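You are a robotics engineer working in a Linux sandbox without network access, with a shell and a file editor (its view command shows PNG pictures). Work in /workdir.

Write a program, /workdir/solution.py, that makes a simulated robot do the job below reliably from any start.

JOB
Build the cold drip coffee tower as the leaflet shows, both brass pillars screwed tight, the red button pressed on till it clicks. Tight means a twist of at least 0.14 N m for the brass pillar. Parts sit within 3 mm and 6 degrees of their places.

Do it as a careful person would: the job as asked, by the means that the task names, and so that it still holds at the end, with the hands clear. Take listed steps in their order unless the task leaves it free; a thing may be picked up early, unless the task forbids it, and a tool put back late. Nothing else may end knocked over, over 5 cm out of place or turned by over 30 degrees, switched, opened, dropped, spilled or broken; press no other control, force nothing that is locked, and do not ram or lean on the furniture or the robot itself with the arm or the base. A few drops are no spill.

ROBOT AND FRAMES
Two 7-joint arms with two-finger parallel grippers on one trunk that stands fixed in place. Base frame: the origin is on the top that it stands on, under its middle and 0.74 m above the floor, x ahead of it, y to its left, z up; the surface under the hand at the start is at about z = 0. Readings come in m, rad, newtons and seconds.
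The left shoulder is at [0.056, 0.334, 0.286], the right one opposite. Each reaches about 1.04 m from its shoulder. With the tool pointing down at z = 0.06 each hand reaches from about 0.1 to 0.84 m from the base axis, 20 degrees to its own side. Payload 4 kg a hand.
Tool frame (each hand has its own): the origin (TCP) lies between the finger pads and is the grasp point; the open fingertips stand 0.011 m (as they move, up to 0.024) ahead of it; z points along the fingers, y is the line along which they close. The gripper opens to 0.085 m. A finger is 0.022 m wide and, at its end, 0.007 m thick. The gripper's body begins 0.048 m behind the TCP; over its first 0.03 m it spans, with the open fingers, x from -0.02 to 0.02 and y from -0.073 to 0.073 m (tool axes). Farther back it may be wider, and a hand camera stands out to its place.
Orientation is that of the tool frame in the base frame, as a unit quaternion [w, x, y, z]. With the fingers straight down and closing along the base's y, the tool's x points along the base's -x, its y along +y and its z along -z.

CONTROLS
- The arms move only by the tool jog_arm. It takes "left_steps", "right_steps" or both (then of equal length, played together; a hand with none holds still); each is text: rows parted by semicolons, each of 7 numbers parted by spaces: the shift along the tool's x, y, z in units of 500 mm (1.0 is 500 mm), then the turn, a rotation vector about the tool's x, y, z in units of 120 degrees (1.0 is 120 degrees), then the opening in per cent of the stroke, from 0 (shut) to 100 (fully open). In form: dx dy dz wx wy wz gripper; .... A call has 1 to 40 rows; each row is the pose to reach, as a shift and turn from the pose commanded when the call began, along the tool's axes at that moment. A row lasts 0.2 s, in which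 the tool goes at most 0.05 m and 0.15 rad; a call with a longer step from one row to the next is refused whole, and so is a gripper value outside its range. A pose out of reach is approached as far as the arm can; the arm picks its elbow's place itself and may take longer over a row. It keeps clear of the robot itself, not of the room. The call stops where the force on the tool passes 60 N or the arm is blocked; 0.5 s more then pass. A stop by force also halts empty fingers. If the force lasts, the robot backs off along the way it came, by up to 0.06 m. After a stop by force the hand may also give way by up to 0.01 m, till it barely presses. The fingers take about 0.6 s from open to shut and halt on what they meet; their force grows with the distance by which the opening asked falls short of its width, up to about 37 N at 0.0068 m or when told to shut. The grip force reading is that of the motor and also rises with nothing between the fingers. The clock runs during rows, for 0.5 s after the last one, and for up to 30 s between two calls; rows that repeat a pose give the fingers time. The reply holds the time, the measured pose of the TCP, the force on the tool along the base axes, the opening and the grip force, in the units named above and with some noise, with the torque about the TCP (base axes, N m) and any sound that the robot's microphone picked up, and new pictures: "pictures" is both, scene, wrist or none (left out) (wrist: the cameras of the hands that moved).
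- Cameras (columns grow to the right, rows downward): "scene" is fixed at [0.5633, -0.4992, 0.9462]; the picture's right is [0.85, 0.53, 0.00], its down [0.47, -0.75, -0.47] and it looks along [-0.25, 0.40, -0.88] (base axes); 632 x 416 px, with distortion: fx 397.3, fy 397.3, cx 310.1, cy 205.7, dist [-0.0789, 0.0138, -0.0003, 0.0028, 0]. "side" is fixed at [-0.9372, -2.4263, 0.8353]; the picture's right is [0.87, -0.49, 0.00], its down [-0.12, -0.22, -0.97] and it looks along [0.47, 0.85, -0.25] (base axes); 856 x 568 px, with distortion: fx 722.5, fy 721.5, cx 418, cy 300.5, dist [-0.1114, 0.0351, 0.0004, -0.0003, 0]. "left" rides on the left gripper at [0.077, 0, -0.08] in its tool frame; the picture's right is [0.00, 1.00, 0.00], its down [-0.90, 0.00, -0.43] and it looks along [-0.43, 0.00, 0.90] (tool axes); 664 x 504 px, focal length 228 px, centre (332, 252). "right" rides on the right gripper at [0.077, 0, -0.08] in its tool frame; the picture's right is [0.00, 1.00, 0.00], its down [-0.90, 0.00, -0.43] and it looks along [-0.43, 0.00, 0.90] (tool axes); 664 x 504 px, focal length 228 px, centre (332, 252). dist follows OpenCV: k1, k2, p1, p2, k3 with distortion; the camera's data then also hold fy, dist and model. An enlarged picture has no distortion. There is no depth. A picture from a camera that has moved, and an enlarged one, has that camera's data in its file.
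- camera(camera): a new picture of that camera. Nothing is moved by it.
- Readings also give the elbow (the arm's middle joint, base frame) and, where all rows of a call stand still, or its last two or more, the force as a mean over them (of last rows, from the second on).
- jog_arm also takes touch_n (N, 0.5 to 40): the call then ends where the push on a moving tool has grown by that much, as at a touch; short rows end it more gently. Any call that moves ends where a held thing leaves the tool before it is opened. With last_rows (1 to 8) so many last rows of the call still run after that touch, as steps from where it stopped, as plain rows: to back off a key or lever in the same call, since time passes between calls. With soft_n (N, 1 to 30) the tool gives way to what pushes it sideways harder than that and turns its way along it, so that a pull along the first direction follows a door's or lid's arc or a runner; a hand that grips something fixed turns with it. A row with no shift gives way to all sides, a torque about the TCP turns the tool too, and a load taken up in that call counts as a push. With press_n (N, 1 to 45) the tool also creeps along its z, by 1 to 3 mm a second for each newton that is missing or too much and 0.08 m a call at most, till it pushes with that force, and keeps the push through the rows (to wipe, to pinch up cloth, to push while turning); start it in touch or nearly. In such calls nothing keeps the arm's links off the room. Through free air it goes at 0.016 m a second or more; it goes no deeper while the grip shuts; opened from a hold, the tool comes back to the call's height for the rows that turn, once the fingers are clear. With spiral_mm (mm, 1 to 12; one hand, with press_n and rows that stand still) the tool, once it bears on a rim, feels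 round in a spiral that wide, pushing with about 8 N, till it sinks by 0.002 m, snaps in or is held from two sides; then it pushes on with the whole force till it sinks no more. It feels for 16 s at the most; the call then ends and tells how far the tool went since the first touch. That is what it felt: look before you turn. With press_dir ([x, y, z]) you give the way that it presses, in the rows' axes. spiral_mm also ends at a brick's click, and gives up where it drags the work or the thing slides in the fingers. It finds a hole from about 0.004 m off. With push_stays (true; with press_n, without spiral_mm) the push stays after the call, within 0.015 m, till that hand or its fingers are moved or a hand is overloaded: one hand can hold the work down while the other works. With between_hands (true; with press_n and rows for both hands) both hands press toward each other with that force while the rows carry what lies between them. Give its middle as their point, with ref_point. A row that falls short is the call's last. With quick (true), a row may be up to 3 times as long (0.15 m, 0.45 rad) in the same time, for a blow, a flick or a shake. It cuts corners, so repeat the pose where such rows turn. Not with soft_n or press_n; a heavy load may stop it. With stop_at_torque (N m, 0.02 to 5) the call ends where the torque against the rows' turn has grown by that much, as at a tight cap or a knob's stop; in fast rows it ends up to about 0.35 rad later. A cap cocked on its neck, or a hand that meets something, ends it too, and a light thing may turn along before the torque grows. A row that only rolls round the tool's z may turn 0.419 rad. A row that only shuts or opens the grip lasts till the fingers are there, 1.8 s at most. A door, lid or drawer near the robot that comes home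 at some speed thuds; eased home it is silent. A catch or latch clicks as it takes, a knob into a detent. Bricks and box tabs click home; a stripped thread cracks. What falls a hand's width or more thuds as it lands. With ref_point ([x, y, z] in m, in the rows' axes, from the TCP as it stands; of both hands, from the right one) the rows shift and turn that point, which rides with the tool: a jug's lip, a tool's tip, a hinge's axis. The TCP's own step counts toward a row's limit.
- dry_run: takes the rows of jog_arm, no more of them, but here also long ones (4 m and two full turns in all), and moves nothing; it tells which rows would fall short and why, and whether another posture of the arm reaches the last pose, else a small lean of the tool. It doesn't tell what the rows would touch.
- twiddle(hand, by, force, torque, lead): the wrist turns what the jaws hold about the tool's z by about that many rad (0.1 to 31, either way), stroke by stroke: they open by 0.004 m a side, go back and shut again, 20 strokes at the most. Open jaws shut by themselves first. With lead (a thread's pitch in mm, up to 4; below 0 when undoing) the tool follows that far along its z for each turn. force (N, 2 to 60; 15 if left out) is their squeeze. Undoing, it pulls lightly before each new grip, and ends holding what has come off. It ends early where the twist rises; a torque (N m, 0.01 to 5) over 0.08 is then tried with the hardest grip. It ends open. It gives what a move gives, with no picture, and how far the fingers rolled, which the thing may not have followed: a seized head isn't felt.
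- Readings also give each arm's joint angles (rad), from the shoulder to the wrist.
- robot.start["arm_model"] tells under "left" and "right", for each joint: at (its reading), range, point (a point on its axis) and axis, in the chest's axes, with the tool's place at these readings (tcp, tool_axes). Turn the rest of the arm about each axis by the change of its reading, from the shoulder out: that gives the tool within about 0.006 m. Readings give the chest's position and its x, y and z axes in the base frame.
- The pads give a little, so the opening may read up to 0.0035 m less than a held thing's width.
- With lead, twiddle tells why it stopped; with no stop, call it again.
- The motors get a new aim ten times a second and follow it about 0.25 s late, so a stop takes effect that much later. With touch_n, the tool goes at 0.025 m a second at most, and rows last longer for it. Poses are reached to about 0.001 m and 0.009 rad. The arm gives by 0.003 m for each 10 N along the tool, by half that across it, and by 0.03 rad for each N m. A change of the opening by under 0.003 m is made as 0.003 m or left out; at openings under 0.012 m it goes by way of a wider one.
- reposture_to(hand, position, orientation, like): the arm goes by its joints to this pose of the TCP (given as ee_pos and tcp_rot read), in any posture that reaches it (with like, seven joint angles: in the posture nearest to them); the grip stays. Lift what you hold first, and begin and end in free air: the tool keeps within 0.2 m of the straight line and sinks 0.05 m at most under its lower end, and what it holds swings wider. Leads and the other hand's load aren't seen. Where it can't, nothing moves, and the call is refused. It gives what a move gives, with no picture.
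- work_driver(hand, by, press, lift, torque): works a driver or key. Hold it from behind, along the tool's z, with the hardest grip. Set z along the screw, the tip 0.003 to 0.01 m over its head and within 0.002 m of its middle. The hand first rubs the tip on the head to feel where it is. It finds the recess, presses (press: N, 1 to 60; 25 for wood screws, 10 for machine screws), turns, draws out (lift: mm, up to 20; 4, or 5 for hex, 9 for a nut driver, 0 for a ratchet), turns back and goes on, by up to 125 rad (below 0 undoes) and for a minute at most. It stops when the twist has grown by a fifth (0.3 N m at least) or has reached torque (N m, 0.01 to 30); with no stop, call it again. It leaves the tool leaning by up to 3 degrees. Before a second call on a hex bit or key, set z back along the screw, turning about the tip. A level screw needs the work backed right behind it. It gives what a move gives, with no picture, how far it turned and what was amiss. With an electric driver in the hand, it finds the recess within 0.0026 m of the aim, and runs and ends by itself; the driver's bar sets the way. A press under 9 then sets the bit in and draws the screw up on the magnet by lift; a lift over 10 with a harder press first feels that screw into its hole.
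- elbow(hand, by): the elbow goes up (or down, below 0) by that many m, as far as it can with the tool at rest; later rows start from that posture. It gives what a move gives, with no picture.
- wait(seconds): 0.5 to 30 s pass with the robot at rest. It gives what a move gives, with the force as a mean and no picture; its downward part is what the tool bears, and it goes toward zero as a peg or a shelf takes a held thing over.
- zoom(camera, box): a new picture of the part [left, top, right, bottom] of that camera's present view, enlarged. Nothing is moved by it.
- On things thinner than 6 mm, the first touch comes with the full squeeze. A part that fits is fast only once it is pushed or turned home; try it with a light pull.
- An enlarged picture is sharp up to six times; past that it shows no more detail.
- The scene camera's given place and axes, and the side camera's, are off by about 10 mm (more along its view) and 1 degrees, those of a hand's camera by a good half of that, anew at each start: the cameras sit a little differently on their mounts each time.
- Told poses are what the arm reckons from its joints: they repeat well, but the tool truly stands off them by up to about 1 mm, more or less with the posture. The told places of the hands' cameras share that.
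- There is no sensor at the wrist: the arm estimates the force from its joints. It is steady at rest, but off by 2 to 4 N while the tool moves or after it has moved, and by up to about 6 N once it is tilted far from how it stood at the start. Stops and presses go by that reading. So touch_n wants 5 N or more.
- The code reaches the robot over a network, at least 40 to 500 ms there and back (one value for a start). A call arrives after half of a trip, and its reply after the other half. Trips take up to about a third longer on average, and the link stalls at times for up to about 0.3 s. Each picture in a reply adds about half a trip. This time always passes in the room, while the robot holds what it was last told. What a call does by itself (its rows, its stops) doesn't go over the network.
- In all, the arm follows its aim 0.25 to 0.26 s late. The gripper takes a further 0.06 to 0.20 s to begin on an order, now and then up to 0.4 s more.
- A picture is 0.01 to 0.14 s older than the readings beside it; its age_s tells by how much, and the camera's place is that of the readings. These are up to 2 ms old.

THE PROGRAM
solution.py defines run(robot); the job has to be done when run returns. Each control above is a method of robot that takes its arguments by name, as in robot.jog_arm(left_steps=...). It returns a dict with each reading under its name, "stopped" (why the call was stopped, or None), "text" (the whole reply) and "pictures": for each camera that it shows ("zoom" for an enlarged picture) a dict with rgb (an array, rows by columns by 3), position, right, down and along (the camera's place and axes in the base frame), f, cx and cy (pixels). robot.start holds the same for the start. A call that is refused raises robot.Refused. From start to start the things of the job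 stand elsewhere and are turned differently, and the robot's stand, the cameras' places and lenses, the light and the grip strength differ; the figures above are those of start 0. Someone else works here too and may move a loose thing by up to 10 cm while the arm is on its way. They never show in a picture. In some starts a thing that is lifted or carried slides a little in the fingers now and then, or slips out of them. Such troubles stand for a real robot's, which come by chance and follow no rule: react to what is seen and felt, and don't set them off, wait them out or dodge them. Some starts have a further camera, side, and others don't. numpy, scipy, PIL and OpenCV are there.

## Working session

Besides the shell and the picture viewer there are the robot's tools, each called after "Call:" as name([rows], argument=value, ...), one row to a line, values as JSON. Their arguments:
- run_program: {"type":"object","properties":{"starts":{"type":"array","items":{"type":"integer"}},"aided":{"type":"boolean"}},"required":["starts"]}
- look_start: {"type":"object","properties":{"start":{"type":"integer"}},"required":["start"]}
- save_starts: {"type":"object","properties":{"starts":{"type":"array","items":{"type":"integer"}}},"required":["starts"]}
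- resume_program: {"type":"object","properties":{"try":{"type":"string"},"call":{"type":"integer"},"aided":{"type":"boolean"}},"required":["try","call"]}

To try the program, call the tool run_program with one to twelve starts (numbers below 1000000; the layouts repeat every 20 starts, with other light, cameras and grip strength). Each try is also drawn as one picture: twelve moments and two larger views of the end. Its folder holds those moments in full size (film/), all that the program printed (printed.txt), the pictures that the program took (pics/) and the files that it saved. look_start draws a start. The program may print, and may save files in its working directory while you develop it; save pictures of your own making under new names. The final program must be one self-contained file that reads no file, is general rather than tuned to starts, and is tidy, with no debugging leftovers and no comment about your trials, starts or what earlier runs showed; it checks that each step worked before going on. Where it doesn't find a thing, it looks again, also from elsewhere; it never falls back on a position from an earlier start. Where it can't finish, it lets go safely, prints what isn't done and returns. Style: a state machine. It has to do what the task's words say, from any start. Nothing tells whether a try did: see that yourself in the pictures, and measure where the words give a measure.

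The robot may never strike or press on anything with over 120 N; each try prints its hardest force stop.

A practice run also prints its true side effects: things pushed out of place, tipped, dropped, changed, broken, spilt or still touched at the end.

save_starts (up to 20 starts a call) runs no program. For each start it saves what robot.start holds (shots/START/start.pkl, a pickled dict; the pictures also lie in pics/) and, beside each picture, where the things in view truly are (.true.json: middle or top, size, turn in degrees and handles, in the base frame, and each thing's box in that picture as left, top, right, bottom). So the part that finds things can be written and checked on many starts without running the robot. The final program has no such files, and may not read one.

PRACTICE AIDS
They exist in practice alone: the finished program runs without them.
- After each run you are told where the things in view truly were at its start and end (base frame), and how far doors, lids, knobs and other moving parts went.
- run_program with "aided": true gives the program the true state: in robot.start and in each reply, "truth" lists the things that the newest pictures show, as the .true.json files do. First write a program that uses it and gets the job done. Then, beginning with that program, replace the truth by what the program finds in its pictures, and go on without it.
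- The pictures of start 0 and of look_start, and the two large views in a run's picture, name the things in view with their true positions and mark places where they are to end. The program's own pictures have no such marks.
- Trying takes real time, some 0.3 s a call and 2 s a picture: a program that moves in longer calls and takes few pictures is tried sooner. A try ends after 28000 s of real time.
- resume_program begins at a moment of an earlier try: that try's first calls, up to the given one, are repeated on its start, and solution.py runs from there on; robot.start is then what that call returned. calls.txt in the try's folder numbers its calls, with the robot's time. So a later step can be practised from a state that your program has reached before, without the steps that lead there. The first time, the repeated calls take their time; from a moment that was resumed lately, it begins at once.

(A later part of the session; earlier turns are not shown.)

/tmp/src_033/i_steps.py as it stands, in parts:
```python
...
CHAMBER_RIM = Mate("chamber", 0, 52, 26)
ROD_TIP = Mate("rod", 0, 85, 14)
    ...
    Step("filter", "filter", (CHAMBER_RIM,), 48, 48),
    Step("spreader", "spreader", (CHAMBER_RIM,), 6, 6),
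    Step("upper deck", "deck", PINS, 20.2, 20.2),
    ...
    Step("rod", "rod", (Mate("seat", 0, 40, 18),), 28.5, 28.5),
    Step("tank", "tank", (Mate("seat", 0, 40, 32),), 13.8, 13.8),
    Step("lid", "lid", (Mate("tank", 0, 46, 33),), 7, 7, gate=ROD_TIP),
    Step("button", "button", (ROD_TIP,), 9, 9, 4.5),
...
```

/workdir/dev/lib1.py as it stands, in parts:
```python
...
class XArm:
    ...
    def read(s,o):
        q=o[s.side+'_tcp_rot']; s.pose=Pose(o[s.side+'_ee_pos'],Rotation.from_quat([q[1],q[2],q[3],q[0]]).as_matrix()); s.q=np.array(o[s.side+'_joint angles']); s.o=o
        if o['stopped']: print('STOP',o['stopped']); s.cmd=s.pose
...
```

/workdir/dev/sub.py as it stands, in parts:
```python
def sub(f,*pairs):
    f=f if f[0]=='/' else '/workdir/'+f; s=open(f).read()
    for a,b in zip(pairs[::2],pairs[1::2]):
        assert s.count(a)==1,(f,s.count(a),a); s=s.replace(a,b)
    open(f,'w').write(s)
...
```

View /tmp/g.png

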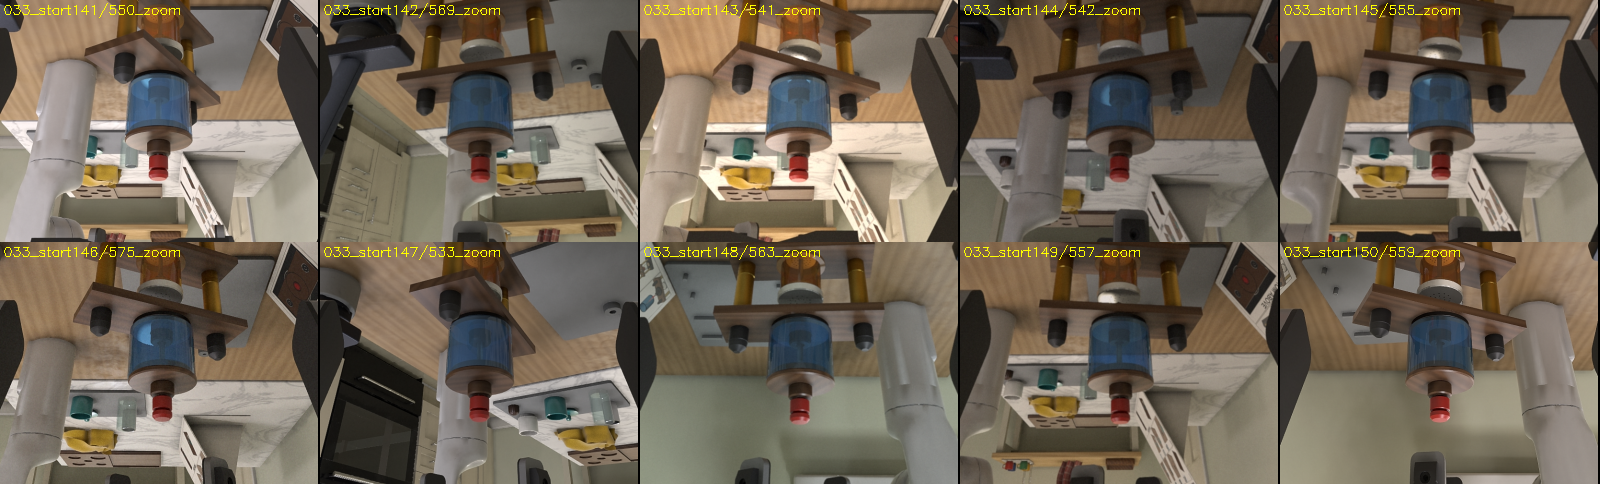

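```bash
cd /workdir; cat > /tmp/stack.py <<'E'
import re,glob,numpy as np,sys
np.set_printoptions(precision=1,suppress=True,linewidth=200)
V=lambda s:np.array([float(x) for x in s.split()])
rows={}
for d in sorted(glob.glob('runs/03[024]_start*')+glob.glob('runs/029_start*')):
    try: L=open(d+'/log.txt').read().split('\n')
    except: continue
    step=None; out={}
    for l in L:
        m=re.match(r'(align|insert|verify) (.*) (left|right) #',l)
        if m: step=m[2]; side=m[3]; o=out.setdefault(step,{}); o['side']=side
        m=re.match(r'  fit#\d+ (\w+) (\w+)\[(.*?)\] lean\[(.*?)\].* d\[(.*?)\] tool-d\[(.*?)\]',l)
        if m and step:
            if m[1]=='refit_tower' and 'ins' not in o: o['plat']=V(m[3])
            if m[1]=='measure_mate' and m[2]!='rod': o['mate']=V(m[3])
            if m[1]=='inspect': o['ins']=V(m[3]); o['d']=V(m[5]); o['td']=V(m[6])
        m=re.match(r'  RESULT .* off \[(.*)\]',l)
        if m: o['res']=V(m[1])
    s=d[-3:]+' '
    for k in('carafe','collar','chamber','spreader','seat','tank','lid'):
        o=out.get(k,{})
        if all(x in o for x in('ins','plat','mate','res')):
            rows.setdefault(k,[]).append(np.r_[(o['mate']-o['plat'])[:2],o['res'][:2],o['d'][:2],o['td'][:2],(o['ins']-o['plat'])[:2]])
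            if k in('seat','tank','lid'): s+=f"{k} {o['side'][0]} m{rows[k][-1][:2]} r{o['res'][:2]} td{o['td'][:2]} p{rows[k][-1][8:]} | "
    if len(sys.argv)>1: print(s)
for k,r in rows.items():
    r=np.array(r); print(k,len(r),'mate-plat,res,d,tool-d,ins-plat'); print('  mean',np.round(r.mean(0),2).tolist()); print('  sd  ',np.round(r.std(0),2).tolist()); print('  |ins-plat|',np.sort(np.hypot(*r[:,8:].T))[::-1][:8],'|d|',np.sort(np.hypot(*r[:,4:6].T))[::-1][:8])
E
python3 /tmp/stack.py 1 | tail -42; sed -n 1,130p src/g_arm.py
```

```text
117 seat r m[0. 0.] r[0.3 0.7] td[-0.6 -0.7] p[-0.1  0.9] | tank r m[-0.3  0.9] r[-0.5 -0.7] td[-1.2 -0.2] p[-1.3  0.3] | lid r m[-1.2 -0.1] r[0.2 0.4] td[0.2 0. ] p[-1.  0.] | 
118 seat r m[0. 0.] r[-0.2  0.3] td[-0.  -0.5] p[-0.1  0.5] | tank r m[-0.1  0.7] r[0.2 0.5] td[-0.5 -0.1] p[-0.6  0.8] | lid r m[-0.5  0.6] r[0.4 0.1] td[ 0.7 -0.3] p[0.2 0.4] | 
119 seat r m[ 0.  -0.1] r[ 0.6 -0.5] td[ 0.8 -0.2] p[ 0.6 -0.7] | tank r m[ 0.5 -0.6] r[ 0.3 -0.1] td[-0.6 -0.6] p[0.6 0.2] | lid r m[0.7 0.2] r[-0.4 -0.1] td[-0.1  0.6] p[ 0.5 -0.3] | 
120 seat r m[0. 0.] r[0.4 0.3] td[-0.3 -0.4] p[-0.1  0.5] | tank l m[-0.2  0.6] r[-0.4  0.2] td[-0.3 -0.2] p[-0.5  0.7] | lid r m[-0.6  0.5] r[-0.3 -0.8] td[0.2 0.8] p[-0.9 -0.2] | 
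131 seat r m[0.  0.1] r[0.2 0.8] td[ 0.3 -0.6] p[0.1 0.7] | tank r m[0.6 1.1] r[-0.3  0.5] td[ 0.2 -0. ] p[0.5 1.2] | lid r m[0.6 1.2] r[ 0.2 -0.2] td[0.5 0.1] p[0.6 1.8] | 
132 seat r m[0. 0.] r[-0.3 -0.3] td[0.3 0.4] p[ 0.1 -0.5] | tank r m[0. 0.] r[0.1 0.3] td[-0.2 -0.4] p[0.1 0.3] | lid l m[0.1 0.5] r[ 0.5 -0.5] td[0.1 0.7] p[0.7 0.1] | 
133 seat r m[ 0.  -0.1] r[ 0.2 -0.5] td[0.4 0.8] p[ 0.3 -0.9] | tank r m[ 0.  -0.6] r[-0.1  0.3] td[-0.5  0.4] p[ 0.5 -0.2] | lid r m[0.4 0. ] r[0.2 0.5] td[0.  0.2] p[0.4 0.2] | 
134 seat r m[0.1 0. ] r[-0.1 -0.4] td[-0.4  0.2] p[-0.2 -0.2] | tank r m[-0.1  0. ] r[-0.3  0.1] td[-1.  -0.1] p[-0.9  0.6] | lid r m[-0.6  0.6] r[0.4 0.2] td[-0.4 -0.1] p[-0.7  1. ] | 
135 seat r m[0. 0.] r[0.3 0.6] td[-0.2 -0.5] p[-0.1  0.6] | tank r m[0.4 0.6] r[0.3 0.3] td[-0.4 -0.6] p[0.6 1.3] | lid r m[0.9 1. ] r[-0.2 -0.5] td[0. 0.] p[0.9 0.9] | 
136 seat r m[0. 0.] r[-0.  0.] td[ 0.2 -0.3] p[0.1 0.3] | tank r m[-0.3 -0.1] r[ 0.3 -0.1] td[-0.5  0.5] p[ 0.2 -0.6] | lid r m[ 0.1 -0.7] r[ 0.8 -0.1] td[-0.5  0.4] p[ 0.6 -1. ] | 
137 seat r m[0. 0.] r[0.5 0. ] td[-0.1 -0.7] p[0.5 0.5] | tank r m[-0.1  0.1] r[-0.1  0.4] td[ 0.3 -0.4] p[-0.2  0.6] | lid r m[-0.5  0.5] r[0.5 0.3] td[-0.3  0. ] p[-0.5  0.2] | 
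138 seat r m[0. 0.] r[-0.2  0.2] td[-0.3 -0.3] p[-0.3  0.2] | tank r m[-0.9  0.1] r[-0.1  0.3] td[-0.3  0. ] p[-1.2  0.3] | lid r m[-1.2  0.6] r[0.1 0.1] td[-0.5  0.1] p[-1.5  1. ] | 
139 seat r m[0.1 0.1] r[0.3 0.5] td[-0.2 -0.4] p[0.2 0.6] | tank r m[0.1 0.6] r[-0.1  0.1] td[-0.2 -0.2] p[-0.2  0.5] | lid r m[-0.1  0.4] r[ 0.7 -0.2] td[0.1 0.2] p[0.  0.5] | 
140 seat r m[-0.1 -0.1] r[0.4 0.8] td[0.3 0.4] p[ 0.2 -0.5] | tank r m[-0.2 -0.1] r[0.3 0. ] td[-0.1 -0.4] p[0.2 0.1] | lid r m[ 0.  -0.1] r[-0.   0.3] td[ 0.1 -0.1] p[ 0.1 -0.1] | 
carafe 20 mate-plat,res,d,tool-d,ins-plat
  mean [0.2, -0.08, 0.3, 0.35, 0.28, 0.29, 0.11, 0.12, 0.47, 0.19]
  sd   [0.48, 0.46, 0.32, 0.49, 0.35, 0.46, 0.39, 0.54, 0.63, 0.64]
  |ins-plat| [2.3 1.6 1.4 1.3 1.1 1.1 1.1 0.9] |d| [1.7 1.3 0.8 0.8 0.8 0.6 0.6 0.6]
collar 20 mate-plat,res,d,tool-d,ins-plat
  mean [0.47, 0.4, 0.34, 0.52, 0.23, 0.15, -0.16, 0.01, 0.7, 0.55]
  sd   [0.63, 0.76, 0.42, 0.38, 0.45, 0.43, 0.51, 0.43, 0.71, 0.88]
  |ins-plat| [2.4 2.1 2.  1.9 1.8 1.7 1.7 1.6] |d| [1.2 1.1 0.8 0.8 0.8 0.8 0.7 0.7]
chamber 20 mate-plat,res,d,tool-d,ins-plat
  mean [-0.02, -0.02, 0.03, -0.1, 0.02, -0.02, -0.01, 0.03, 0.01, -0.03]
  sd   [0.05, 0.1, 0.39, 0.31, 0.41, 0.39, 0.37, 0.42, 0.42, 0.4]
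  |ins-plat| [1.2 0.8 0.7 0.7 0.6 0.6 0.6 0.6] |d| [1.2 0.8 0.7 0.7 0.6 0.6 0.6 0.5]
spreader 19 mate-plat,res,d,tool-d,ins-plat
  mean [0.03, -0.08, 0.09, 0.11, 0.07, 0.09, -0.07, -0.06, 0.08, 0.02]
  sd   [0.46, 0.46, 0.29, 0.23, 0.29, 0.41, 0.4, 0.32, 0.57, 0.72]
  |ins-plat| [1.6 1.4 1.3 1.2 1.2 1.2 1.  0.9] |d| [1.  0.7 0.7 0.6 0.6 0.6 0.5 0.5]
seat 19 mate-plat,res,d,tool-d,ins-plat
  mean [-0.0, 0.01, 0.13, 0.18, 0.01, 0.09, -0.07, -0.13, -0.0, 0.1]
  sd   [0.06, 0.07, 0.3, 0.43, 0.35, 0.5, 0.43, 0.42, 0.34, 0.51]
  |ins-plat| [0.9 0.9 0.9 0.8 0.7 0.7 0.7 0.6] |d| [0.9 0.9 0.8 0.8 0.7 0.7 0.6 0.6]
tank 19 mate-plat,res,d,tool-d,ins-plat
  mean [-0.16, 0.11, 0.06, 0.11, -0.03, 0.08, -0.34, -0.06, -0.17, 0.18]
  sd   [0.47, 0.53, 0.36, 0.33, 0.43, 0.41, 0.36, 0.36, 0.64, 0.65]
  |ins-plat| [1.5 1.4 1.3 1.3 1.2 1.1 1.  1. ] |d| [1.3 1.  0.8 0.7 0.7 0.6 0.6 0.6]
lid 19 mate-plat,res,d,tool-d,ins-plat
  mean [-0.18, 0.13, 0.16, -0.01, 0.13, -0.03, -0.05, 0.14, -0.05, 0.08]
  sd   [0.64, 0.65, 0.32, 0.36, 0.31, 0.33, 0.35, 0.29, 0.71, 0.76]
  |ins-plat| [2.  1.9 1.8 1.3 1.2 1.2 1.  1. ] |d| [0.8 0.7 0.7 0.6 0.6 0.6 0.5 0.5]


# ---------------------------------------------------------------------- arms

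ROW_SHIFT, ROW_TURN, ROWS_A_CALL = 0.045, 0.14, 40
PICTURE = np.array([664.0, 504.0])
LINK_RADIUS = 0.055
TOUCH = 7.0
FELL_SHORT = "it fell short"
TRUNK = np.array([(0, 0, 0.03), (0.04, 0, 0.085), (-0.07, 0, 0.085)] + [(-0.03 * i, 0, 0.1 + 0.1 * i) for i in range(6)])


class Trouble(Exception):
    """Something did not go as it was meant to."""


class Slip(Trouble):
    """The held thing has left the fingers."""


def link_balls(joints):
    """Middles of balls along the upper arm and the forearm, for the joints' points of one or more postures."""
    shares = np.linspace(0, 1, 8)[:, None]
    return np.concatenate([joints[..., a, None, :] * (1 - shares) + joints[..., b, None, :] * shares
                           for a, b in ((1, 3), (3, 5))], axis=-2)


class Arm:
    """One arm with its hand and camera: what it reads, what it holds and how it is moved."""

    def __init__(self, robot, side):
        start = robot.start
        self.robot, self.side, self.outward = robot, side, EY if side == "left" else -EY
        self.chain = Chain(start["arm_model"][side], Pose(start["chest position"], np.transpose(start["chest axes"])))
        self.column = self.chain.shoulder * [1, 1, 0] + UP * np.linspace(0, self.chain.shoulder[2], 8)[:, None]
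        self.other, self.load, self.slid, self.mount, self.gain, self.heard = None, None, 0.0, Pose(), 1.0, ""
        self.camera_offsets = np.zeros((0, 7))
        self.take_in(start)
        self.aim, self.asked = self.pose, FULL_OPENING

    def take_in(self, reply):
        reading = {key[len(self.side) + 1:]: value for key, value in reply.items() if key.startswith(self.side)}
        w, x, y, z = reading["tcp_rot"]
        self.pose = Pose(reading["ee_pos"], Rotation.from_quat([x, y, z, w]).as_matrix())
        self.posture, self.opening = np.array(reading["joint angles"]), reading["grip_width"]
        self.heard += reply.get("heard", "")

    @property
    def held(self):
        """The load, where it is in the room."""
        return self.load.at(self.pose * self.load.pose)

    @property
    def slack(self):
        """The room to leave under the load, should it slide."""
        return max(0.025, GRIPS[self.load.kind].span - self.slid)

    @property
    def holding(self):
        """Whether something keeps the fingers from closing as far as they were asked to."""
        return self.opening > self.asked + 0.8 * MM

    @property
    def joints(self):
        return self.chain.forward(self.posture[None])[0][0]

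    def line(self, start, end, step=ROW_SHIFT, posture=None):
        """Poses along a straight move; from a given posture, the hand turns the way that its wrist has room."""
        swings = [shortest_turn(-UP, pose.axis) for pose in (start, end)]
        first, last = (Pose(R=swing.T @ pose.R @ POINTING_DOWN).yaw for swing, pose in zip(swings, (start, end)))
        swing, change, spin = turn_vector(swings[0]), np.subtract(*map(turn_vector, swings[::-1])), wrap(last - first)
        if posture is not None:
            a, b = (pose.p - self.chain.hand * pose.axis - self.chain.shoulder for pose in (start, end))
            sense = -self.outward[1]
            wrist = posture[6] + sense * (spin - np.arctan2(b[1], b[0]) + np.arctan2(a[1], a[0]))
            spin += sense * (wrap(wrist) - wrist)
        count = int(max(norm(end.p - start.p) / step, (norm(change) + abs(spin)) / ROW_TURN)) + 1
        return [Pose(start.p + share * (end.p - start.p), turn(swing + share * change) @ tool_axes(first + share * spin))
                for share in np.arange(1, count + 1) / count]

    def jog(self, poses, opening=None, **options):
        """Goes through the poses, a row each. Returns why the robot stopped before their end, if it did."""
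        self.asked = self.asked if opening is None else float(np.clip(opening, 0, FULL_OPENING))
        for i in range(0, len(poses), ROWS_A_CALL):
            start, part = self.aim, poses[i:i + ROWS_A_CALL]
            rows = [(*start.local(pose.p) / 0.5, *turn_vector(start.R.T @ pose.R) / np.radians(120),
                     100 * self.asked / FULL_OPENING) for pose in part]
            steps = ";".join(" ".join(f"{number:.6f}" for number in row) for row in rows)
            stop = self.command(self.robot.jog_arm, **{f"{self.side}_steps": steps}, **options)
            if stop and "row's line" in stop:
                self.aim = min(part, key=lambda pose: norm(pose.p - self.pose.p))
                along = unit(part[-1].p - start.p)
                self.aim = self.aim.moved(along * (along @ (self.pose.p - self.aim.p)))
            if stop or "press_n" in options:
                return stop
            off, turned = self.pose.p - part[-1].p, turn_vector(self.pose.R @ part[-1].R.T)
            if norm(off) > 0.008 or norm(turned) > 0.06:
                return FELL_SHORT
            trust = min(0.3 + 2 * norm(part[-1].p - start.p), 0.7)
            self.aim = part[-1].turned(trust * turned).moved(trust * off)
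        return None

    def command(self, control, **arguments):
        """Calls one of the robot's controls and goes on from where that leaves the hand."""
        reply = control(**arguments)
        self.take_in(reply)
        self.aim = self.pose
        if self.load and ("left the tool" in (reply["stopped"] or "") or not self.holding):
            raise Slip(f"the {self.load.kind} slipped out of the fingers")
        return reply["stopped"]

    def travel(self, poses, opening=None, **options):
        """Goes through the poses in free air."""
        stop = self.jog(poses, opening, **options)
        if stop == FELL_SHORT and norm(self.pose.p - poses[-1].p) < 0.025:
            stop = self.jog(self.line(self.aim, poses[-1], 0.015), **options)
        if stop:
            raise Trouble(f"the {self.side} arm stopped: {stop}")

    def go(self, goal, opening=None, step=ROW_SHIFT, **options):
        self.travel(self.line(self.aim, goal, step), opening, **options)

    def settle(self, goal, step=0.02, **options):
        """Goes to a pose nearby, and again while the arm misses it by more than its usual play."""
        for _ in range(4):
            self.go(goal, step=step, **options)
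            if norm((goal.p - self.pose.p)[:2]) < 0.8 * MM and norm(turn_vector(self.pose.R.T @ goal.R)) < 0.009:
                break

    def lower(self, height, step=0.002, touch=TOUCH):
```

```bash
cd /workdir; python3 - <<'E'
exec(open('dev/sub.py').read())
sub('src/i_steps.py','(CHAMBER_RIM,), 6, 6),','(CHAMBER_RIM,), 6, 6, centring=0.4),',
'13.8, 13.8),','13.8, 13.8, centring=0.5),','gate=ROD_TIP),','gate=ROD_TIP, centring=0.5),')
E
cp /tmp/solution_033.py dev/solution_033_clean.py; python3 dev/build.py dev/tail_log.py; rm -rf /tmp/src_034; cp -r src /tmp/src_034; df -h /workdir | tail -1
```

```text
2531 lines
/dev/vda        252G   13G   69G  16% /
```

Call:
run_program(starts=[151,152,153,154,155,156,157,158,159,160])

```text
start 151: the program ran to its end; ended at 1040 s after 523 calls; force stops 0; side effects: none; picture: runs/034_start151/film.png
truly, at the start (base frame, m): drip tower base middle [0.282, 0.089, 0.061], turned -172.0 degrees; cork coaster middle [0.31, 0.21, 0.021], turned -90.0 degrees; glass carafe middle [0.442, -0.006, 0.028], turned 139.0 degrees; carafe collar middle [0.171, -0.065, 0.007], turned -138.0 degrees; walnut deck middle [0.375, 0.37, 0.02], turned -90.0 degrees; walnut deck middle [0.465, 0.37, 0.02], turned -90.0 degrees; pillar finial middle [0.395, 0.25, 0.019], turned -90.0 degrees; pillar finial middle [0.242, 0.311, 0.011], turned 47.0 degrees; amber coffee chamber middle [0.192, -0.301, 0.026], turned -156.0 degrees; stem filter middle [0.368, -0.166, 0.03], turned 2.0 degrees; drip spreader middle [0.472, -0.11, 0.015], turned -90.0 degrees; drip valve seat middle [0.39, -0.097, 0.028], turned -41.0 degrees; valve rod middle [0.415, -0.337, 0.05], turned -90.0 degrees; blue water tank middle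 [0.558, -0.378, 0.023], turned -19.0 degrees; tank lid middle [0.48, -0.244, 0.018], turned 101.0 degrees; brass pillar middle [0.47, 0.25, 0.051], turned -90.0 degrees
truly, at the end (base frame, m): drip tower base middle [0.282, 0.089, 0.061], turned -173.0 degrees; cork coaster middle [0.283, 0.09, 0.022], turned -80.0 degrees; glass carafe middle [0.283, 0.09, 0.052], turned -161.0 degrees; carafe collar middle [0.283, 0.09, 0.081], turned -138.0 degrees; walnut deck middle [0.282, 0.089, 0.104], turned -173.0 degrees; walnut deck middle [0.282, 0.089, 0.178], turned -173.0 degrees; pillar finial middle [0.34, 0.097, 0.193], turned -110.0 degrees; pillar finial middle [0.225, 0.082, 0.193], turned 59.0 degrees; amber coffee chamber middle [0.282, 0.089, 0.12], turned -116.0 degrees; stem filter middle [0.282, 0.088, 0.12], turned 65.0 degrees; drip spreader middle [0.282, 0.089, 0.147], turned -20.0 degrees; drip valve seat middle [0.283, 0.088, 0.18], turned 19.0 degrees; valve rod middle [0.283, 0.088, 0.214], turned 10.0 degrees; blue water tank middle [0.282, 0.087, 0.209], turned 81.0 degrees; tank lid middle [0.283, 0.088, 0.236], turned 171.0 degrees; brass pillar middle [0.34, 0.097, 0.151], turned -112.0 degrees
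The tower is built.

start 152: the program ran to its end; ended at 908 s after 498 calls; force stops 0; side effects: none; picture: runs/034_start152/film.png
truly, at the start (base frame, m): drip tower base middle [0.321, 0.039, 0.061], turned -104.0 degrees; cork coaster middle [0.298, 0.206, 0.021], turned -88.0 degrees; glass carafe middle [0.642, -0.264, 0.028], turned -91.0 degrees; carafe collar middle [0.442, -0.007, 0.007], turned -15.0 degrees; walnut deck middle [0.358, 0.368, 0.02], turned -88.0 degrees; walnut deck middle [0.448, 0.371, 0.02], turned -88.0 degrees; pillar finial middle [0.381, 0.248, 0.019], turned -88.0 degrees; pillar finial middle [0.229, -0.055, 0.011], turned 54.0 degrees; amber coffee chamber middle [0.372, -0.403, 0.026], turned -165.0 degrees; stem filter middle [0.385, -0.165, 0.03], turned -100.0 degrees; drip spreader middle [0.3, -0.105, 0.015], turned 9.0 degrees; drip valve seat middle [0.427, -0.273, 0.028], turned -110.0 degrees; valve rod middle [0.415, -0.337, 0.05], turned -90.0 degrees; blue water tank middle [0.278, -0.368, 0.029], turned -12.0 degrees; tank lid middle [0.173, -0.189, 0.01], turned 7.0 degrees; brass pillar middle [0.456, 0.251, 0.051], turned -88.0 degrees
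truly, at the end (base frame, m): drip tower base middle [0.32, 0.04, 0.061], turned -104.0 degrees; cork coaster middle [0.32, 0.04, 0.022], turned -8.0 degrees; glass carafe middle [0.32, 0.04, 0.052], turned -72.0 degrees; carafe collar middle [0.32, 0.041, 0.081], turned 4.0 degrees; walnut deck middle [0.32, 0.04, 0.104], turned -104.0 degrees; walnut deck middle [0.321, 0.039, 0.178], turned -104.0 degrees; pillar finial middle [0.334, 0.096, 0.193], turned -108.0 degrees; pillar finial middle [0.307, -0.017, 0.193], turned 14.0 degrees; amber coffee chamber middle [0.32, 0.039, 0.12], turned -55.0 degrees; stem filter middle [0.32, 0.039, 0.12], turned -72.0 degrees; drip spreader middle [0.32, 0.039, 0.147], turned 9.0 degrees; drip valve seat middle [0.32, 0.039, 0.18], turned -59.0 degrees; valve rod middle [0.32, 0.038, 0.214], turned -30.0 degrees; blue water tank middle [0.32, 0.038, 0.209], turned 97.0 degrees; tank lid middle [0.32, 0.039, 0.236], turned 64.0 degrees; brass pillar middle [0.334, 0.096, 0.151], turned -132.0 degrees
The tower is built.

start 153: the program ran to its end; ended at 940 s after 505 calls; force stops 0; side effects: none; picture: runs/034_start153/film.png
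truly, at the start (base frame, m): drip tower base middle [0.236, 0.11, 0.061], turned -86.0 degrees; cork coaster middle [0.23, 0.272, 0.021], turned -95.0 degrees; glass carafe middle [0.124, -0.021, 0.028], turned -12.0 degrees; carafe collar middle [0.455, -0.256, 0.013], turned -147.0 degrees; walnut deck middle [0.308, 0.426, 0.02], turned -95.0 degrees; walnut deck middle [0.398, 0.419, 0.02], turned -95.0 degrees; pillar finial middle [0.338, 0.31, 0.019], turned -83.0 degrees; pillar finial middle [0.199, 0.343, 0.019], turned -73.0 degrees; amber coffee chamber middle [0.273, -0.063, 0.034], turned 3.0 degrees; stem filter middle [0.345, -0.137, 0.03], turned -90.0 degrees; drip spreader middle [0.164, -0.145, 0.007], turned -26.0 degrees; drip valve seat middle [0.365, 0.043, 0.02], turned 15.0 degrees; valve rod middle [0.365, -0.287, 0.05], turned -90.0 degrees; blue water tank middle [0.203, -0.304, 0.028], turned -173.0 degrees; tank lid middle [0.345, -0.074, 0.018], turned -95.0 degrees; brass pillar middle [0.393, 0.299, 0.051], turned -95.0 degrees
truly, at the end (base frame, m): drip tower base middle [0.236, 0.11, 0.061], turned -86.0 degrees; cork coaster middle [0.236, 0.11, 0.022], turned -155.0 degrees; glass carafe middle [0.236, 0.111, 0.052], turned -22.0 degrees; carafe collar middle [0.236, 0.11, 0.081], turned -90.0 degrees; walnut deck middle [0.236, 0.11, 0.104], turned 93.0 degrees; walnut deck middle [0.236, 0.109, 0.178], turned 94.0 degrees; pillar finial middle [0.24, 0.052, 0.193], turned 177.0 degrees; pillar finial middle [0.232, 0.168, 0.193], turned -72.0 degrees; amber coffee chamber middle [0.236, 0.109, 0.12], turned 83.0 degrees; stem filter middle [0.236, 0.109, 0.12], turned -48.0 degrees; drip spreader middle [0.236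, 0.109, 0.147], turned 114.0 degrees; drip valve seat middle [0.236, 0.109, 0.18], turned 35.0 degrees; valve rod middle [0.236, 0.11, 0.214], turned -11.0 degrees; blue water tank middle [0.237, 0.11, 0.209], turned 137.0 degrees; tank lid middle [0.237, 0.11, 0.236], turned -72.0 degrees; brass pillar middle [0.232, 0.168, 0.151], turned -140.0 degrees
The tower is built.

start 154: the program ran to its end; ended at 988 s after 517 calls; force stops 0; side effects: none; picture: runs/034_start154/film.png
truly, at the start (base frame, m): drip tower base middle [0.277, 0.096, 0.061], turned -170.0 degrees; cork coaster middle [0.297, 0.22, 0.021], turned -93.0 degrees; glass carafe middle [0.155, -0.07, 0.028], turned -146.0 degrees; carafe collar middle [0.469, -0.226, 0.015], turned 116.0 degrees; walnut deck middle [0.37, 0.377, 0.02], turned -93.0 degrees; walnut deck middle [0.46, 0.373, 0.02], turned -93.0 degrees; pillar finial middle [0.355, 0.265, 0.019], turned -92.0 degrees; pillar finial middle [0.272, -0.036, 0.011], turned 164.0 degrees; amber coffee chamber middle [0.441, -0.436, 0.026], turned -87.0 degrees; stem filter middle [0.395, -0.187, 0.03], turned -90.0 degrees; drip spreader middle [0.553, -0.224, 0.007], turned -59.0 degrees; drip valve seat middle [0.328, -0.155, 0.028], turned -96.0 degrees; valve rod middle [0.415, -0.337, 0.05], turned -90.0 degrees; blue water tank middle [0.186, -0.169, 0.023], turned 91.0 degrees; tank lid middle [0.382, -0.017, 0.01], turned -132.0 degrees; brass pillar middle [0.459, 0.253, 0.051], turned -93.0 degrees
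truly, at the end (base frame, m): drip tower base middle [0.274, 0.099, 0.061], turned -167.0 degrees; cork coaster middle [0.274, 0.099, 0.022], turned -79.0 degrees; glass carafe middle [0.274, 0.099, 0.052], turned -102.0 degrees; carafe collar middle [0.274, 0.099, 0.081], turned 161.0 degrees; walnut deck middle [0.274, 0.099, 0.104], turned -167.0 degrees; walnut deck middle [0.274, 0.1, 0.178], turned -167.0 degrees; pillar finial middle [0.33, 0.112, 0.193], turned -112.0 degrees; pillar finial middle [0.218, 0.086, 0.193], turned 154.0 degrees; amber coffee chamber middle [0.274, 0.1, 0.12], turned -3.0 degrees; stem filter middle [0.274, 0.1, 0.12], turned -53.0 degrees; drip spreader middle [0.274, 0.1, 0.147], turned -15.0 degrees; drip valve seat middle [0.274, 0.099, 0.18], turned -76.0 degrees; valve rod middle [0.274, 0.099, 0.214], turned -21.0 degrees; blue water tank middle [0.274, 0.099, 0.209], turned 11.0 degrees; tank lid middle [0.274, 0.099, 0.236], turned -132.0 degrees; brass pillar middle [0.33, 0.113, 0.151], turned -108.0 degrees
carafe, pick: it doesn't show from just before the fingers
The tower is built.

start 155: the program ran to its end; ended at 904 s after 493 calls; force stops 0; side effects: none; picture: runs/034_start155/film.png
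truly, at the start (base frame, m): drip tower base middle [0.32, 0.106, 0.061], turned -95.0 degrees; cork coaster middle [0.31, 0.26, 0.021], turned -90.0 degrees; glass carafe middle [0.495, -0.244, 0.036], turned -54.0 degrees; carafe collar middle [0.327, -0.264, 0.015], turned 65.0 degrees; walnut deck middle [0.375, 0.42, 0.02], turned -90.0 degrees; walnut deck middle [0.465, 0.42, 0.02], turned -90.0 degrees; pillar finial middle [0.419, 0.315, 0.019], turned -5.0 degrees; pillar finial middle [0.68, 0.342, 0.011], turned 24.0 degrees; amber coffee chamber middle [0.445, 0.027, 0.026], turned -101.0 degrees; stem filter middle [0.396, -0.18, 0.03], turned 119.0 degrees; drip spreader middle [0.152, -0.009, 0.007], turned -17.0 degrees; drip valve seat middle [0.432, -0.375, 0.02], turned 173.0 degrees; valve rod middle [0.415, -0.287, 0.05], turned -90.0 degrees; blue water tank middle [0.574, -0.344, 0.023], turned 95.0 degrees; tank lid middle [0.432, -0.089, 0.018], turned -60.0 degrees; brass pillar middle [0.47, 0.3, 0.051], turned -90.0 degrees
truly, at the end (base frame, m): drip tower base middle [0.32, 0.106, 0.061], turned -95.0 degrees; cork coaster middle [0.321, 0.107, 0.022], turned -109.0 degrees; glass carafe middle [0.321, 0.107, 0.052], turned -24.0 degrees; carafe collar middle [0.321, 0.107, 0.081], turned 116.0 degrees; walnut deck middle [0.321, 0.106, 0.104], turned -95.0 degrees; walnut deck middle [0.321, 0.106, 0.178], turned -95.0 degrees; pillar finial middle [0.315, 0.048, 0.193], turned -55.0 degrees; pillar finial middle [0.326, 0.164, 0.193], turned -16.0 degrees; amber coffee chamber middle [0.321, 0.106, 0.12], turned -111.0 degrees; stem filter middle [0.322, 0.106, 0.12], turned 164.0 degrees; drip spreader middle [0.322,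 0.107, 0.147], turned -32.0 degrees; drip valve seat middle [0.321, 0.106, 0.18], turned -117.0 degrees; valve rod middle [0.321, 0.106, 0.214], turned -40.0 degrees; blue water tank middle [0.321, 0.106, 0.209], turned 155.0 degrees; tank lid middle [0.322, 0.106, 0.236], turned -35.0 degrees; brass pillar middle [0.325, 0.164, 0.151], turned -115.0 degrees
The tower is built.

start 156: the program ran to its end; ended at 982 s after 543 calls; force stops 0; side effects: none; picture: runs/034_start156/film.png
truly, at the start (base frame, m): drip tower base middle [0.296, 0.064, 0.061], turned 90.0 degrees; cork coaster middle [0.31, 0.21, 0.021], turned -90.0 degrees; glass carafe middle [0.209, -0.174, 0.028], turned -34.0 degrees; carafe collar middle [0.56, -0.205, 0.007], turned 105.0 degrees; walnut deck middle [0.375, 0.37, 0.02], turned -90.0 degrees; walnut deck middle [0.465, 0.37, 0.02], turned -90.0 degrees; pillar finial middle [0.395, 0.25, 0.019], turned -90.0 degrees; pillar finial middle [0.395, 0.142, 0.011], turned 160.0 degrees; amber coffee chamber middle [0.184, -0.265, 0.026], turned 88.0 degrees; stem filter middle [0.395, -0.187, 0.03], turned -90.0 degrees; drip spreader middle [0.146, -0.076, 0.007], turned 33.0 degrees; drip valve seat middle [0.53, -0.359, 0.02], turned -122.0 degrees; valve rod middle [0.415, -0.337, 0.05], turned -90.0 degrees; blue water tank middle [0.313, -0.355, 0.031], turned 26.0 degrees; tank lid middle [0.429, -0.002, 0.01], turned 140.0 degrees; brass pillar middle [0.47, 0.25, 0.051], turned -90.0 degrees
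truly, at the end (base frame, m): drip tower base middle [0.296, 0.064, 0.061], turned 90.0 degrees; cork coaster middle [0.296, 0.065, 0.022], turned -80.0 degrees; glass carafe middle [0.295, 0.065, 0.052], turned -106.0 degrees; carafe collar middle [0.295, 0.065, 0.081], turned 144.0 degrees; walnut deck middle [0.296, 0.064, 0.104], turned 90.0 degrees; walnut deck middle [0.295, 0.064, 0.178], turned 90.0 degrees; pillar finial middle [0.295, 0.122, 0.193], turned 79.0 degrees; pillar finial middle [0.296, 0.006, 0.193], turned 130.0 degrees; amber coffee chamber middle [0.296, 0.065, 0.12], turned 118.0 degrees; stem filter middle [0.296, 0.064, 0.12], turned -30.0 degrees; drip spreader middle [0.296, 0.064, 0.147], turned -12.0 degrees; drip valve seat middle [0.294, 0.064, 0.18], turned -43.0 degrees; valve rod middle [0.294, 0.064, 0.214], turned -20.0 degrees; blue water tank middle [0.294, 0.064, 0.209], turned 108.0 degrees; tank lid middle [0.294, 0.065, 0.236], turned 160.0 degrees; brass pillar middle [0.296, 0.122, 0.151], turned -121.0 degrees
filter, pick: it doesn't show from just before the fingers
second finial, pick: the finial slipped out of the fingers
The tower is built.

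start 157: the program ran to its end; ended at 928 s after 510 calls; force stops 0; side effects: none; picture: runs/034_start157/film.png
truly, at the start (base frame, m): drip tower base middle [0.275, 0.06, 0.061], turned 122.0 degrees; cork coaster middle [0.277, 0.229, 0.021], turned -93.0 degrees; glass carafe middle [0.438, -0.026, 0.028], turned -80.0 degrees; carafe collar middle [0.331, -0.138, 0.015], turned -39.0 degrees; walnut deck middle [0.352, 0.385, 0.02], turned -93.0 degrees; walnut deck middle [0.442, 0.38, 0.02], turned -93.0 degrees; pillar finial middle [0.394, 0.264, 0.019], turned -10.0 degrees; pillar finial middle [0.258, 0.398, 0.019], turned 130.0 degrees; amber coffee chamber middle [0.192, -0.291, 0.026], turned 79.0 degrees; stem filter middle [0.395, -0.187, 0.03], turned -90.0 degrees; drip spreader middle [0.46, -0.307, 0.015], turned 5.0 degrees; drip valve seat middle [0.155, -0.386, 0.02], turned -111.0 degrees; valve rod middle [0.415, -0.337, 0.05], turned -90.0 degrees; blue water tank middle [0.534, -0.416, 0.023], turned 122.0 degrees; tank lid middle [0.579, -0.238, 0.01], turned 88.0 degrees; brass pillar middle [0.439, 0.26, 0.051], turned -93.0 degrees
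truly, at the end (base frame, m): drip tower base middle [0.275, 0.06, 0.061], turned 122.0 degrees; cork coaster middle [0.275, 0.06, 0.022], turned -64.0 degrees; glass carafe middle [0.275, 0.061, 0.052], turned 10.0 degrees; carafe collar middle [0.276, 0.06, 0.081], turned 21.0 degrees; walnut deck middle [0.275, 0.06, 0.104], turned 122.0 degrees; walnut deck middle [0.275, 0.06, 0.178], turned 122.0 degrees; pillar finial middle [0.305, 0.011, 0.193], turned -61.0 degrees; pillar finial middle [0.244, 0.109, 0.193], turned 10.0 degrees; amber coffee chamber middle [0.275, 0.061, 0.12], turned 89.0 degrees; stem filter middle [0.276, 0.061, 0.12], turned -47.0 degrees; drip spreader middle [0.275, 0.061, 0.147], turned 105.0 degrees; drip valve seat middle [0.275, 0.061, 0.18], turned 9.0 degrees; valve rod middle [0.275, 0.061, 0.214], turned 3.0 degrees; blue water tank middle [0.275, 0.06, 0.209], turned -128.0 degrees; tank lid middle [0.275, 0.06, 0.236], turned 168.0 degrees; brass pillar middle [0.244, 0.109, 0.151], turned -125.0 degrees
The tower is built.

start 158: the program ran to its end; ended at 869 s after 501 calls; force stops 0; side effects: none; picture: runs/034_start158/film.png
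truly, at the start (base frame, m): drip tower base middle [0.3, 0.061, 0.061], turned -47.0 degrees; cork coaster middle [0.304, 0.218, 0.021], turned -86.0 degrees; glass carafe middle [0.203, -0.338, 0.028], turned 137.0 degrees; carafe collar middle [0.309, -0.461, 0.007], turned -172.0 degrees; walnut deck middle [0.359, 0.381, 0.02], turned -86.0 degrees; walnut deck middle [0.449, 0.387, 0.02], turned -86.0 degrees; pillar finial middle [0.387, 0.263, 0.019], turned -86.0 degrees; pillar finial middle [0.538, 0.389, 0.011], turned 122.0 degrees; amber coffee chamber middle [0.125, -0.093, 0.026], turned 156.0 degrees; stem filter middle [0.395, -0.187, 0.03], turned -90.0 degrees; drip spreader middle [0.351, -0.283, 0.015], turned -180.0 degrees; drip valve seat middle [0.473, -0.349, 0.028], turned -176.0 degrees; valve rod middle [0.415, -0.337, 0.05], turned -90.0 degrees; blue water tank middle [0.21, -0.076, 0.023], turned -173.0 degrees; tank lid middle [0.612, -0.216, 0.01], turned 30.0 degrees; brass pillar middle [0.462, 0.267, 0.051], turned -86.0 degrees
truly, at the end (base frame, m): drip tower base middle [0.301, 0.062, 0.061], turned -47.0 degrees; cork coaster middle [0.301, 0.062, 0.022], turned -47.0 degrees; glass carafe middle [0.301, 0.062, 0.052], turned 165.0 degrees; carafe collar middle [0.302, 0.062, 0.081], turned -145.0 degrees; walnut deck middle [0.301, 0.062, 0.104], turned 132.0 degrees; walnut deck middle [0.301, 0.062, 0.178], turned 132.0 degrees; pillar finial middle [0.34, 0.019, 0.193], turned -97.0 degrees; pillar finial middle [0.261, 0.105, 0.193], turned 72.0 degrees; amber coffee chamber middle [0.301, 0.063, 0.12], turned 105.0 degrees; stem filter middle [0.301, 0.063, 0.12], turned -57.0 degrees; drip spreader middle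 [0.301, 0.063, 0.147], turned -170.0 degrees; drip valve seat middle [0.301, 0.062, 0.18], turned -114.0 degrees; valve rod middle [0.3, 0.062, 0.214], turned -30.0 degrees; blue water tank middle [0.3, 0.062, 0.209], turned 167.0 degrees; tank lid middle [0.3, 0.062, 0.236], turned 70.0 degrees; brass pillar middle [0.261, 0.105, 0.151], turned -129.0 degrees
The tower is built.

start 159: the program ran to its end; ended at 969 s after 548 calls; force stops 0; side effects: none; picture: runs/034_start159/film.png
truly, at the start (base frame, m): drip tower base middle [0.279, 0.048, 0.061], turned -97.0 degrees; cork coaster middle [0.265, 0.225, 0.021], turned -98.0 degrees; glass carafe middle [0.371, -0.101, 0.036], turned 11.0 degrees; carafe collar middle [0.49, -0.221, 0.015], turned 61.0 degrees; walnut deck middle [0.351, 0.374, 0.02], turned -98.0 degrees; walnut deck middle [0.44, 0.362, 0.02], turned -98.0 degrees; pillar finial middle [0.387, 0.255, 0.019], turned -132.0 degrees; pillar finial middle [0.184, -0.085, 0.011], turned 19.0 degrees; amber coffee chamber middle [0.186, -0.277, 0.026], turned 72.0 degrees; stem filter middle [0.419, -0.192, 0.03], turned 169.0 degrees; drip spreader middle [0.62, -0.221, 0.007], turned -39.0 degrees; drip valve seat middle [0.099, -0.067, 0.02], turned -81.0 degrees; valve rod middle [0.415, -0.337, 0.05], turned -90.0 degrees; blue water tank middle [0.319, -0.28, 0.031], turned 115.0 degrees; tank lid middle [0.3, -0.379, 0.015], turned 2.0 degrees; brass pillar middle [0.429, 0.242, 0.051], turned -98.0 degrees
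truly, at the end (base frame, m): drip tower base middle [0.279, 0.048, 0.061], turned -97.0 degrees; cork coaster middle [0.28, 0.048, 0.022], turned -98.0 degrees; glass carafe middle [0.28, 0.049, 0.052], turned -19.0 degrees; carafe collar middle [0.28, 0.049, 0.081], turned 92.0 degrees; walnut deck middle [0.28, 0.049, 0.104], turned 83.0 degrees; walnut deck middle [0.28, 0.048, 0.178], turned 83.0 degrees; pillar finial middle [0.286, 0.106, 0.193], turned -154.0 degrees; pillar finial middle [0.272, -0.009, 0.193], turned -1.0 degrees; amber coffee chamber middle [0.28, 0.049, 0.12], turned 89.0 degrees; stem filter middle [0.28, 0.049, 0.12], turned -175.0 degrees; drip spreader middle [0.28, 0.05, 0.147], turned 1.0 degrees; drip valve seat middle [0.28, 0.048, 0.18], turned -99.0 degrees; valve rod middle [0.28, 0.048, 0.214], turned -17.0 degrees; blue water tank middle [0.28, 0.048, 0.209], turned 165.0 degrees; tank lid middle [0.28, 0.048, 0.236], turned 128.0 degrees; brass pillar middle [0.286, 0.106, 0.151], turned -134.0 degrees
second pillar, carry: the pillar slipped out of the fingers
filter, carry: the filter slipped out of the fingers
The tower is built.

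start 160: the program ran to its end; ended at 1036 s after 509 calls; force stops 0; side effects: none; picture: runs/034_start160/film.png
truly, at the start (base frame, m): drip tower base middle [0.299, 0.06, 0.061], turned -89.0 degrees; cork coaster middle [0.288, 0.214, 0.021], turned -93.0 degrees; glass carafe middle [0.324, -0.148, 0.036], turned 165.0 degrees; carafe collar middle [0.322, -0.285, 0.015], turned -98.0 degrees; walnut deck middle [0.363, 0.37, 0.02], turned -93.0 degrees; walnut deck middle [0.452, 0.364, 0.02], turned -93.0 degrees; pillar finial middle [0.383, 0.263, 0.019], turned 13.0 degrees; pillar finial middle [0.389, 0.095, 0.011], turned 179.0 degrees; amber coffee chamber middle [0.2, -0.205, 0.026], turned 171.0 degrees; stem filter middle [0.401, -0.239, 0.03], turned -169.0 degrees; drip spreader middle [0.452, -0.006, 0.007], turned -125.0 degrees; drip valve seat middle [0.563, -0.327, 0.02], turned 154.0 degrees; valve rod middle [0.415, -0.337, 0.05], turned -90.0 degrees; blue water tank middle [0.21, -0.325, 0.023], turned -58.0 degrees; tank lid middle [0.163, -0.103, 0.01], turned 24.0 degrees; brass pillar middle [0.45, 0.244, 0.051], turned -93.0 degrees
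truly, at the end (base frame, m): drip tower base middle [0.298, 0.06, 0.061], turned -89.0 degrees; cork coaster middle [0.298, 0.061, 0.022], turned -83.0 degrees; glass carafe middle [0.298, 0.06, 0.052], turned 159.0 degrees; carafe collar middle [0.298, 0.061, 0.081], turned -97.0 degrees; walnut deck middle [0.299, 0.06, 0.104], turned 90.0 degrees; walnut deck middle [0.298, 0.061, 0.178], turned 91.0 degrees; pillar finial middle [0.297, 0.118, 0.193], turned 5.0 degrees; pillar finial middle [0.299, 0.002, 0.193], turned 169.0 degrees; amber coffee chamber middle [0.299, 0.061, 0.12], turned -130.0 degrees; stem filter middle [0.299, 0.06, 0.12], turned -146.0 degrees; drip spreader middle [0.299, 0.061, 0.147], turned -125.0 degrees; drip valve seat middle [0.297, 0.06, 0.18], turned -157.0 degrees; valve rod middle [0.297, 0.06, 0.214], turned -29.0 degrees; blue water tank middle [0.298, 0.06, 0.209], turned -18.0 degrees; tank lid middle [0.297, 0.061, 0.236], turned -25.0 degrees; brass pillar middle [0.297, 0.118, 0.151], turned -118.0 degrees
second finial, pick: it doesn't show from just before the fingers
The tower is built.
```

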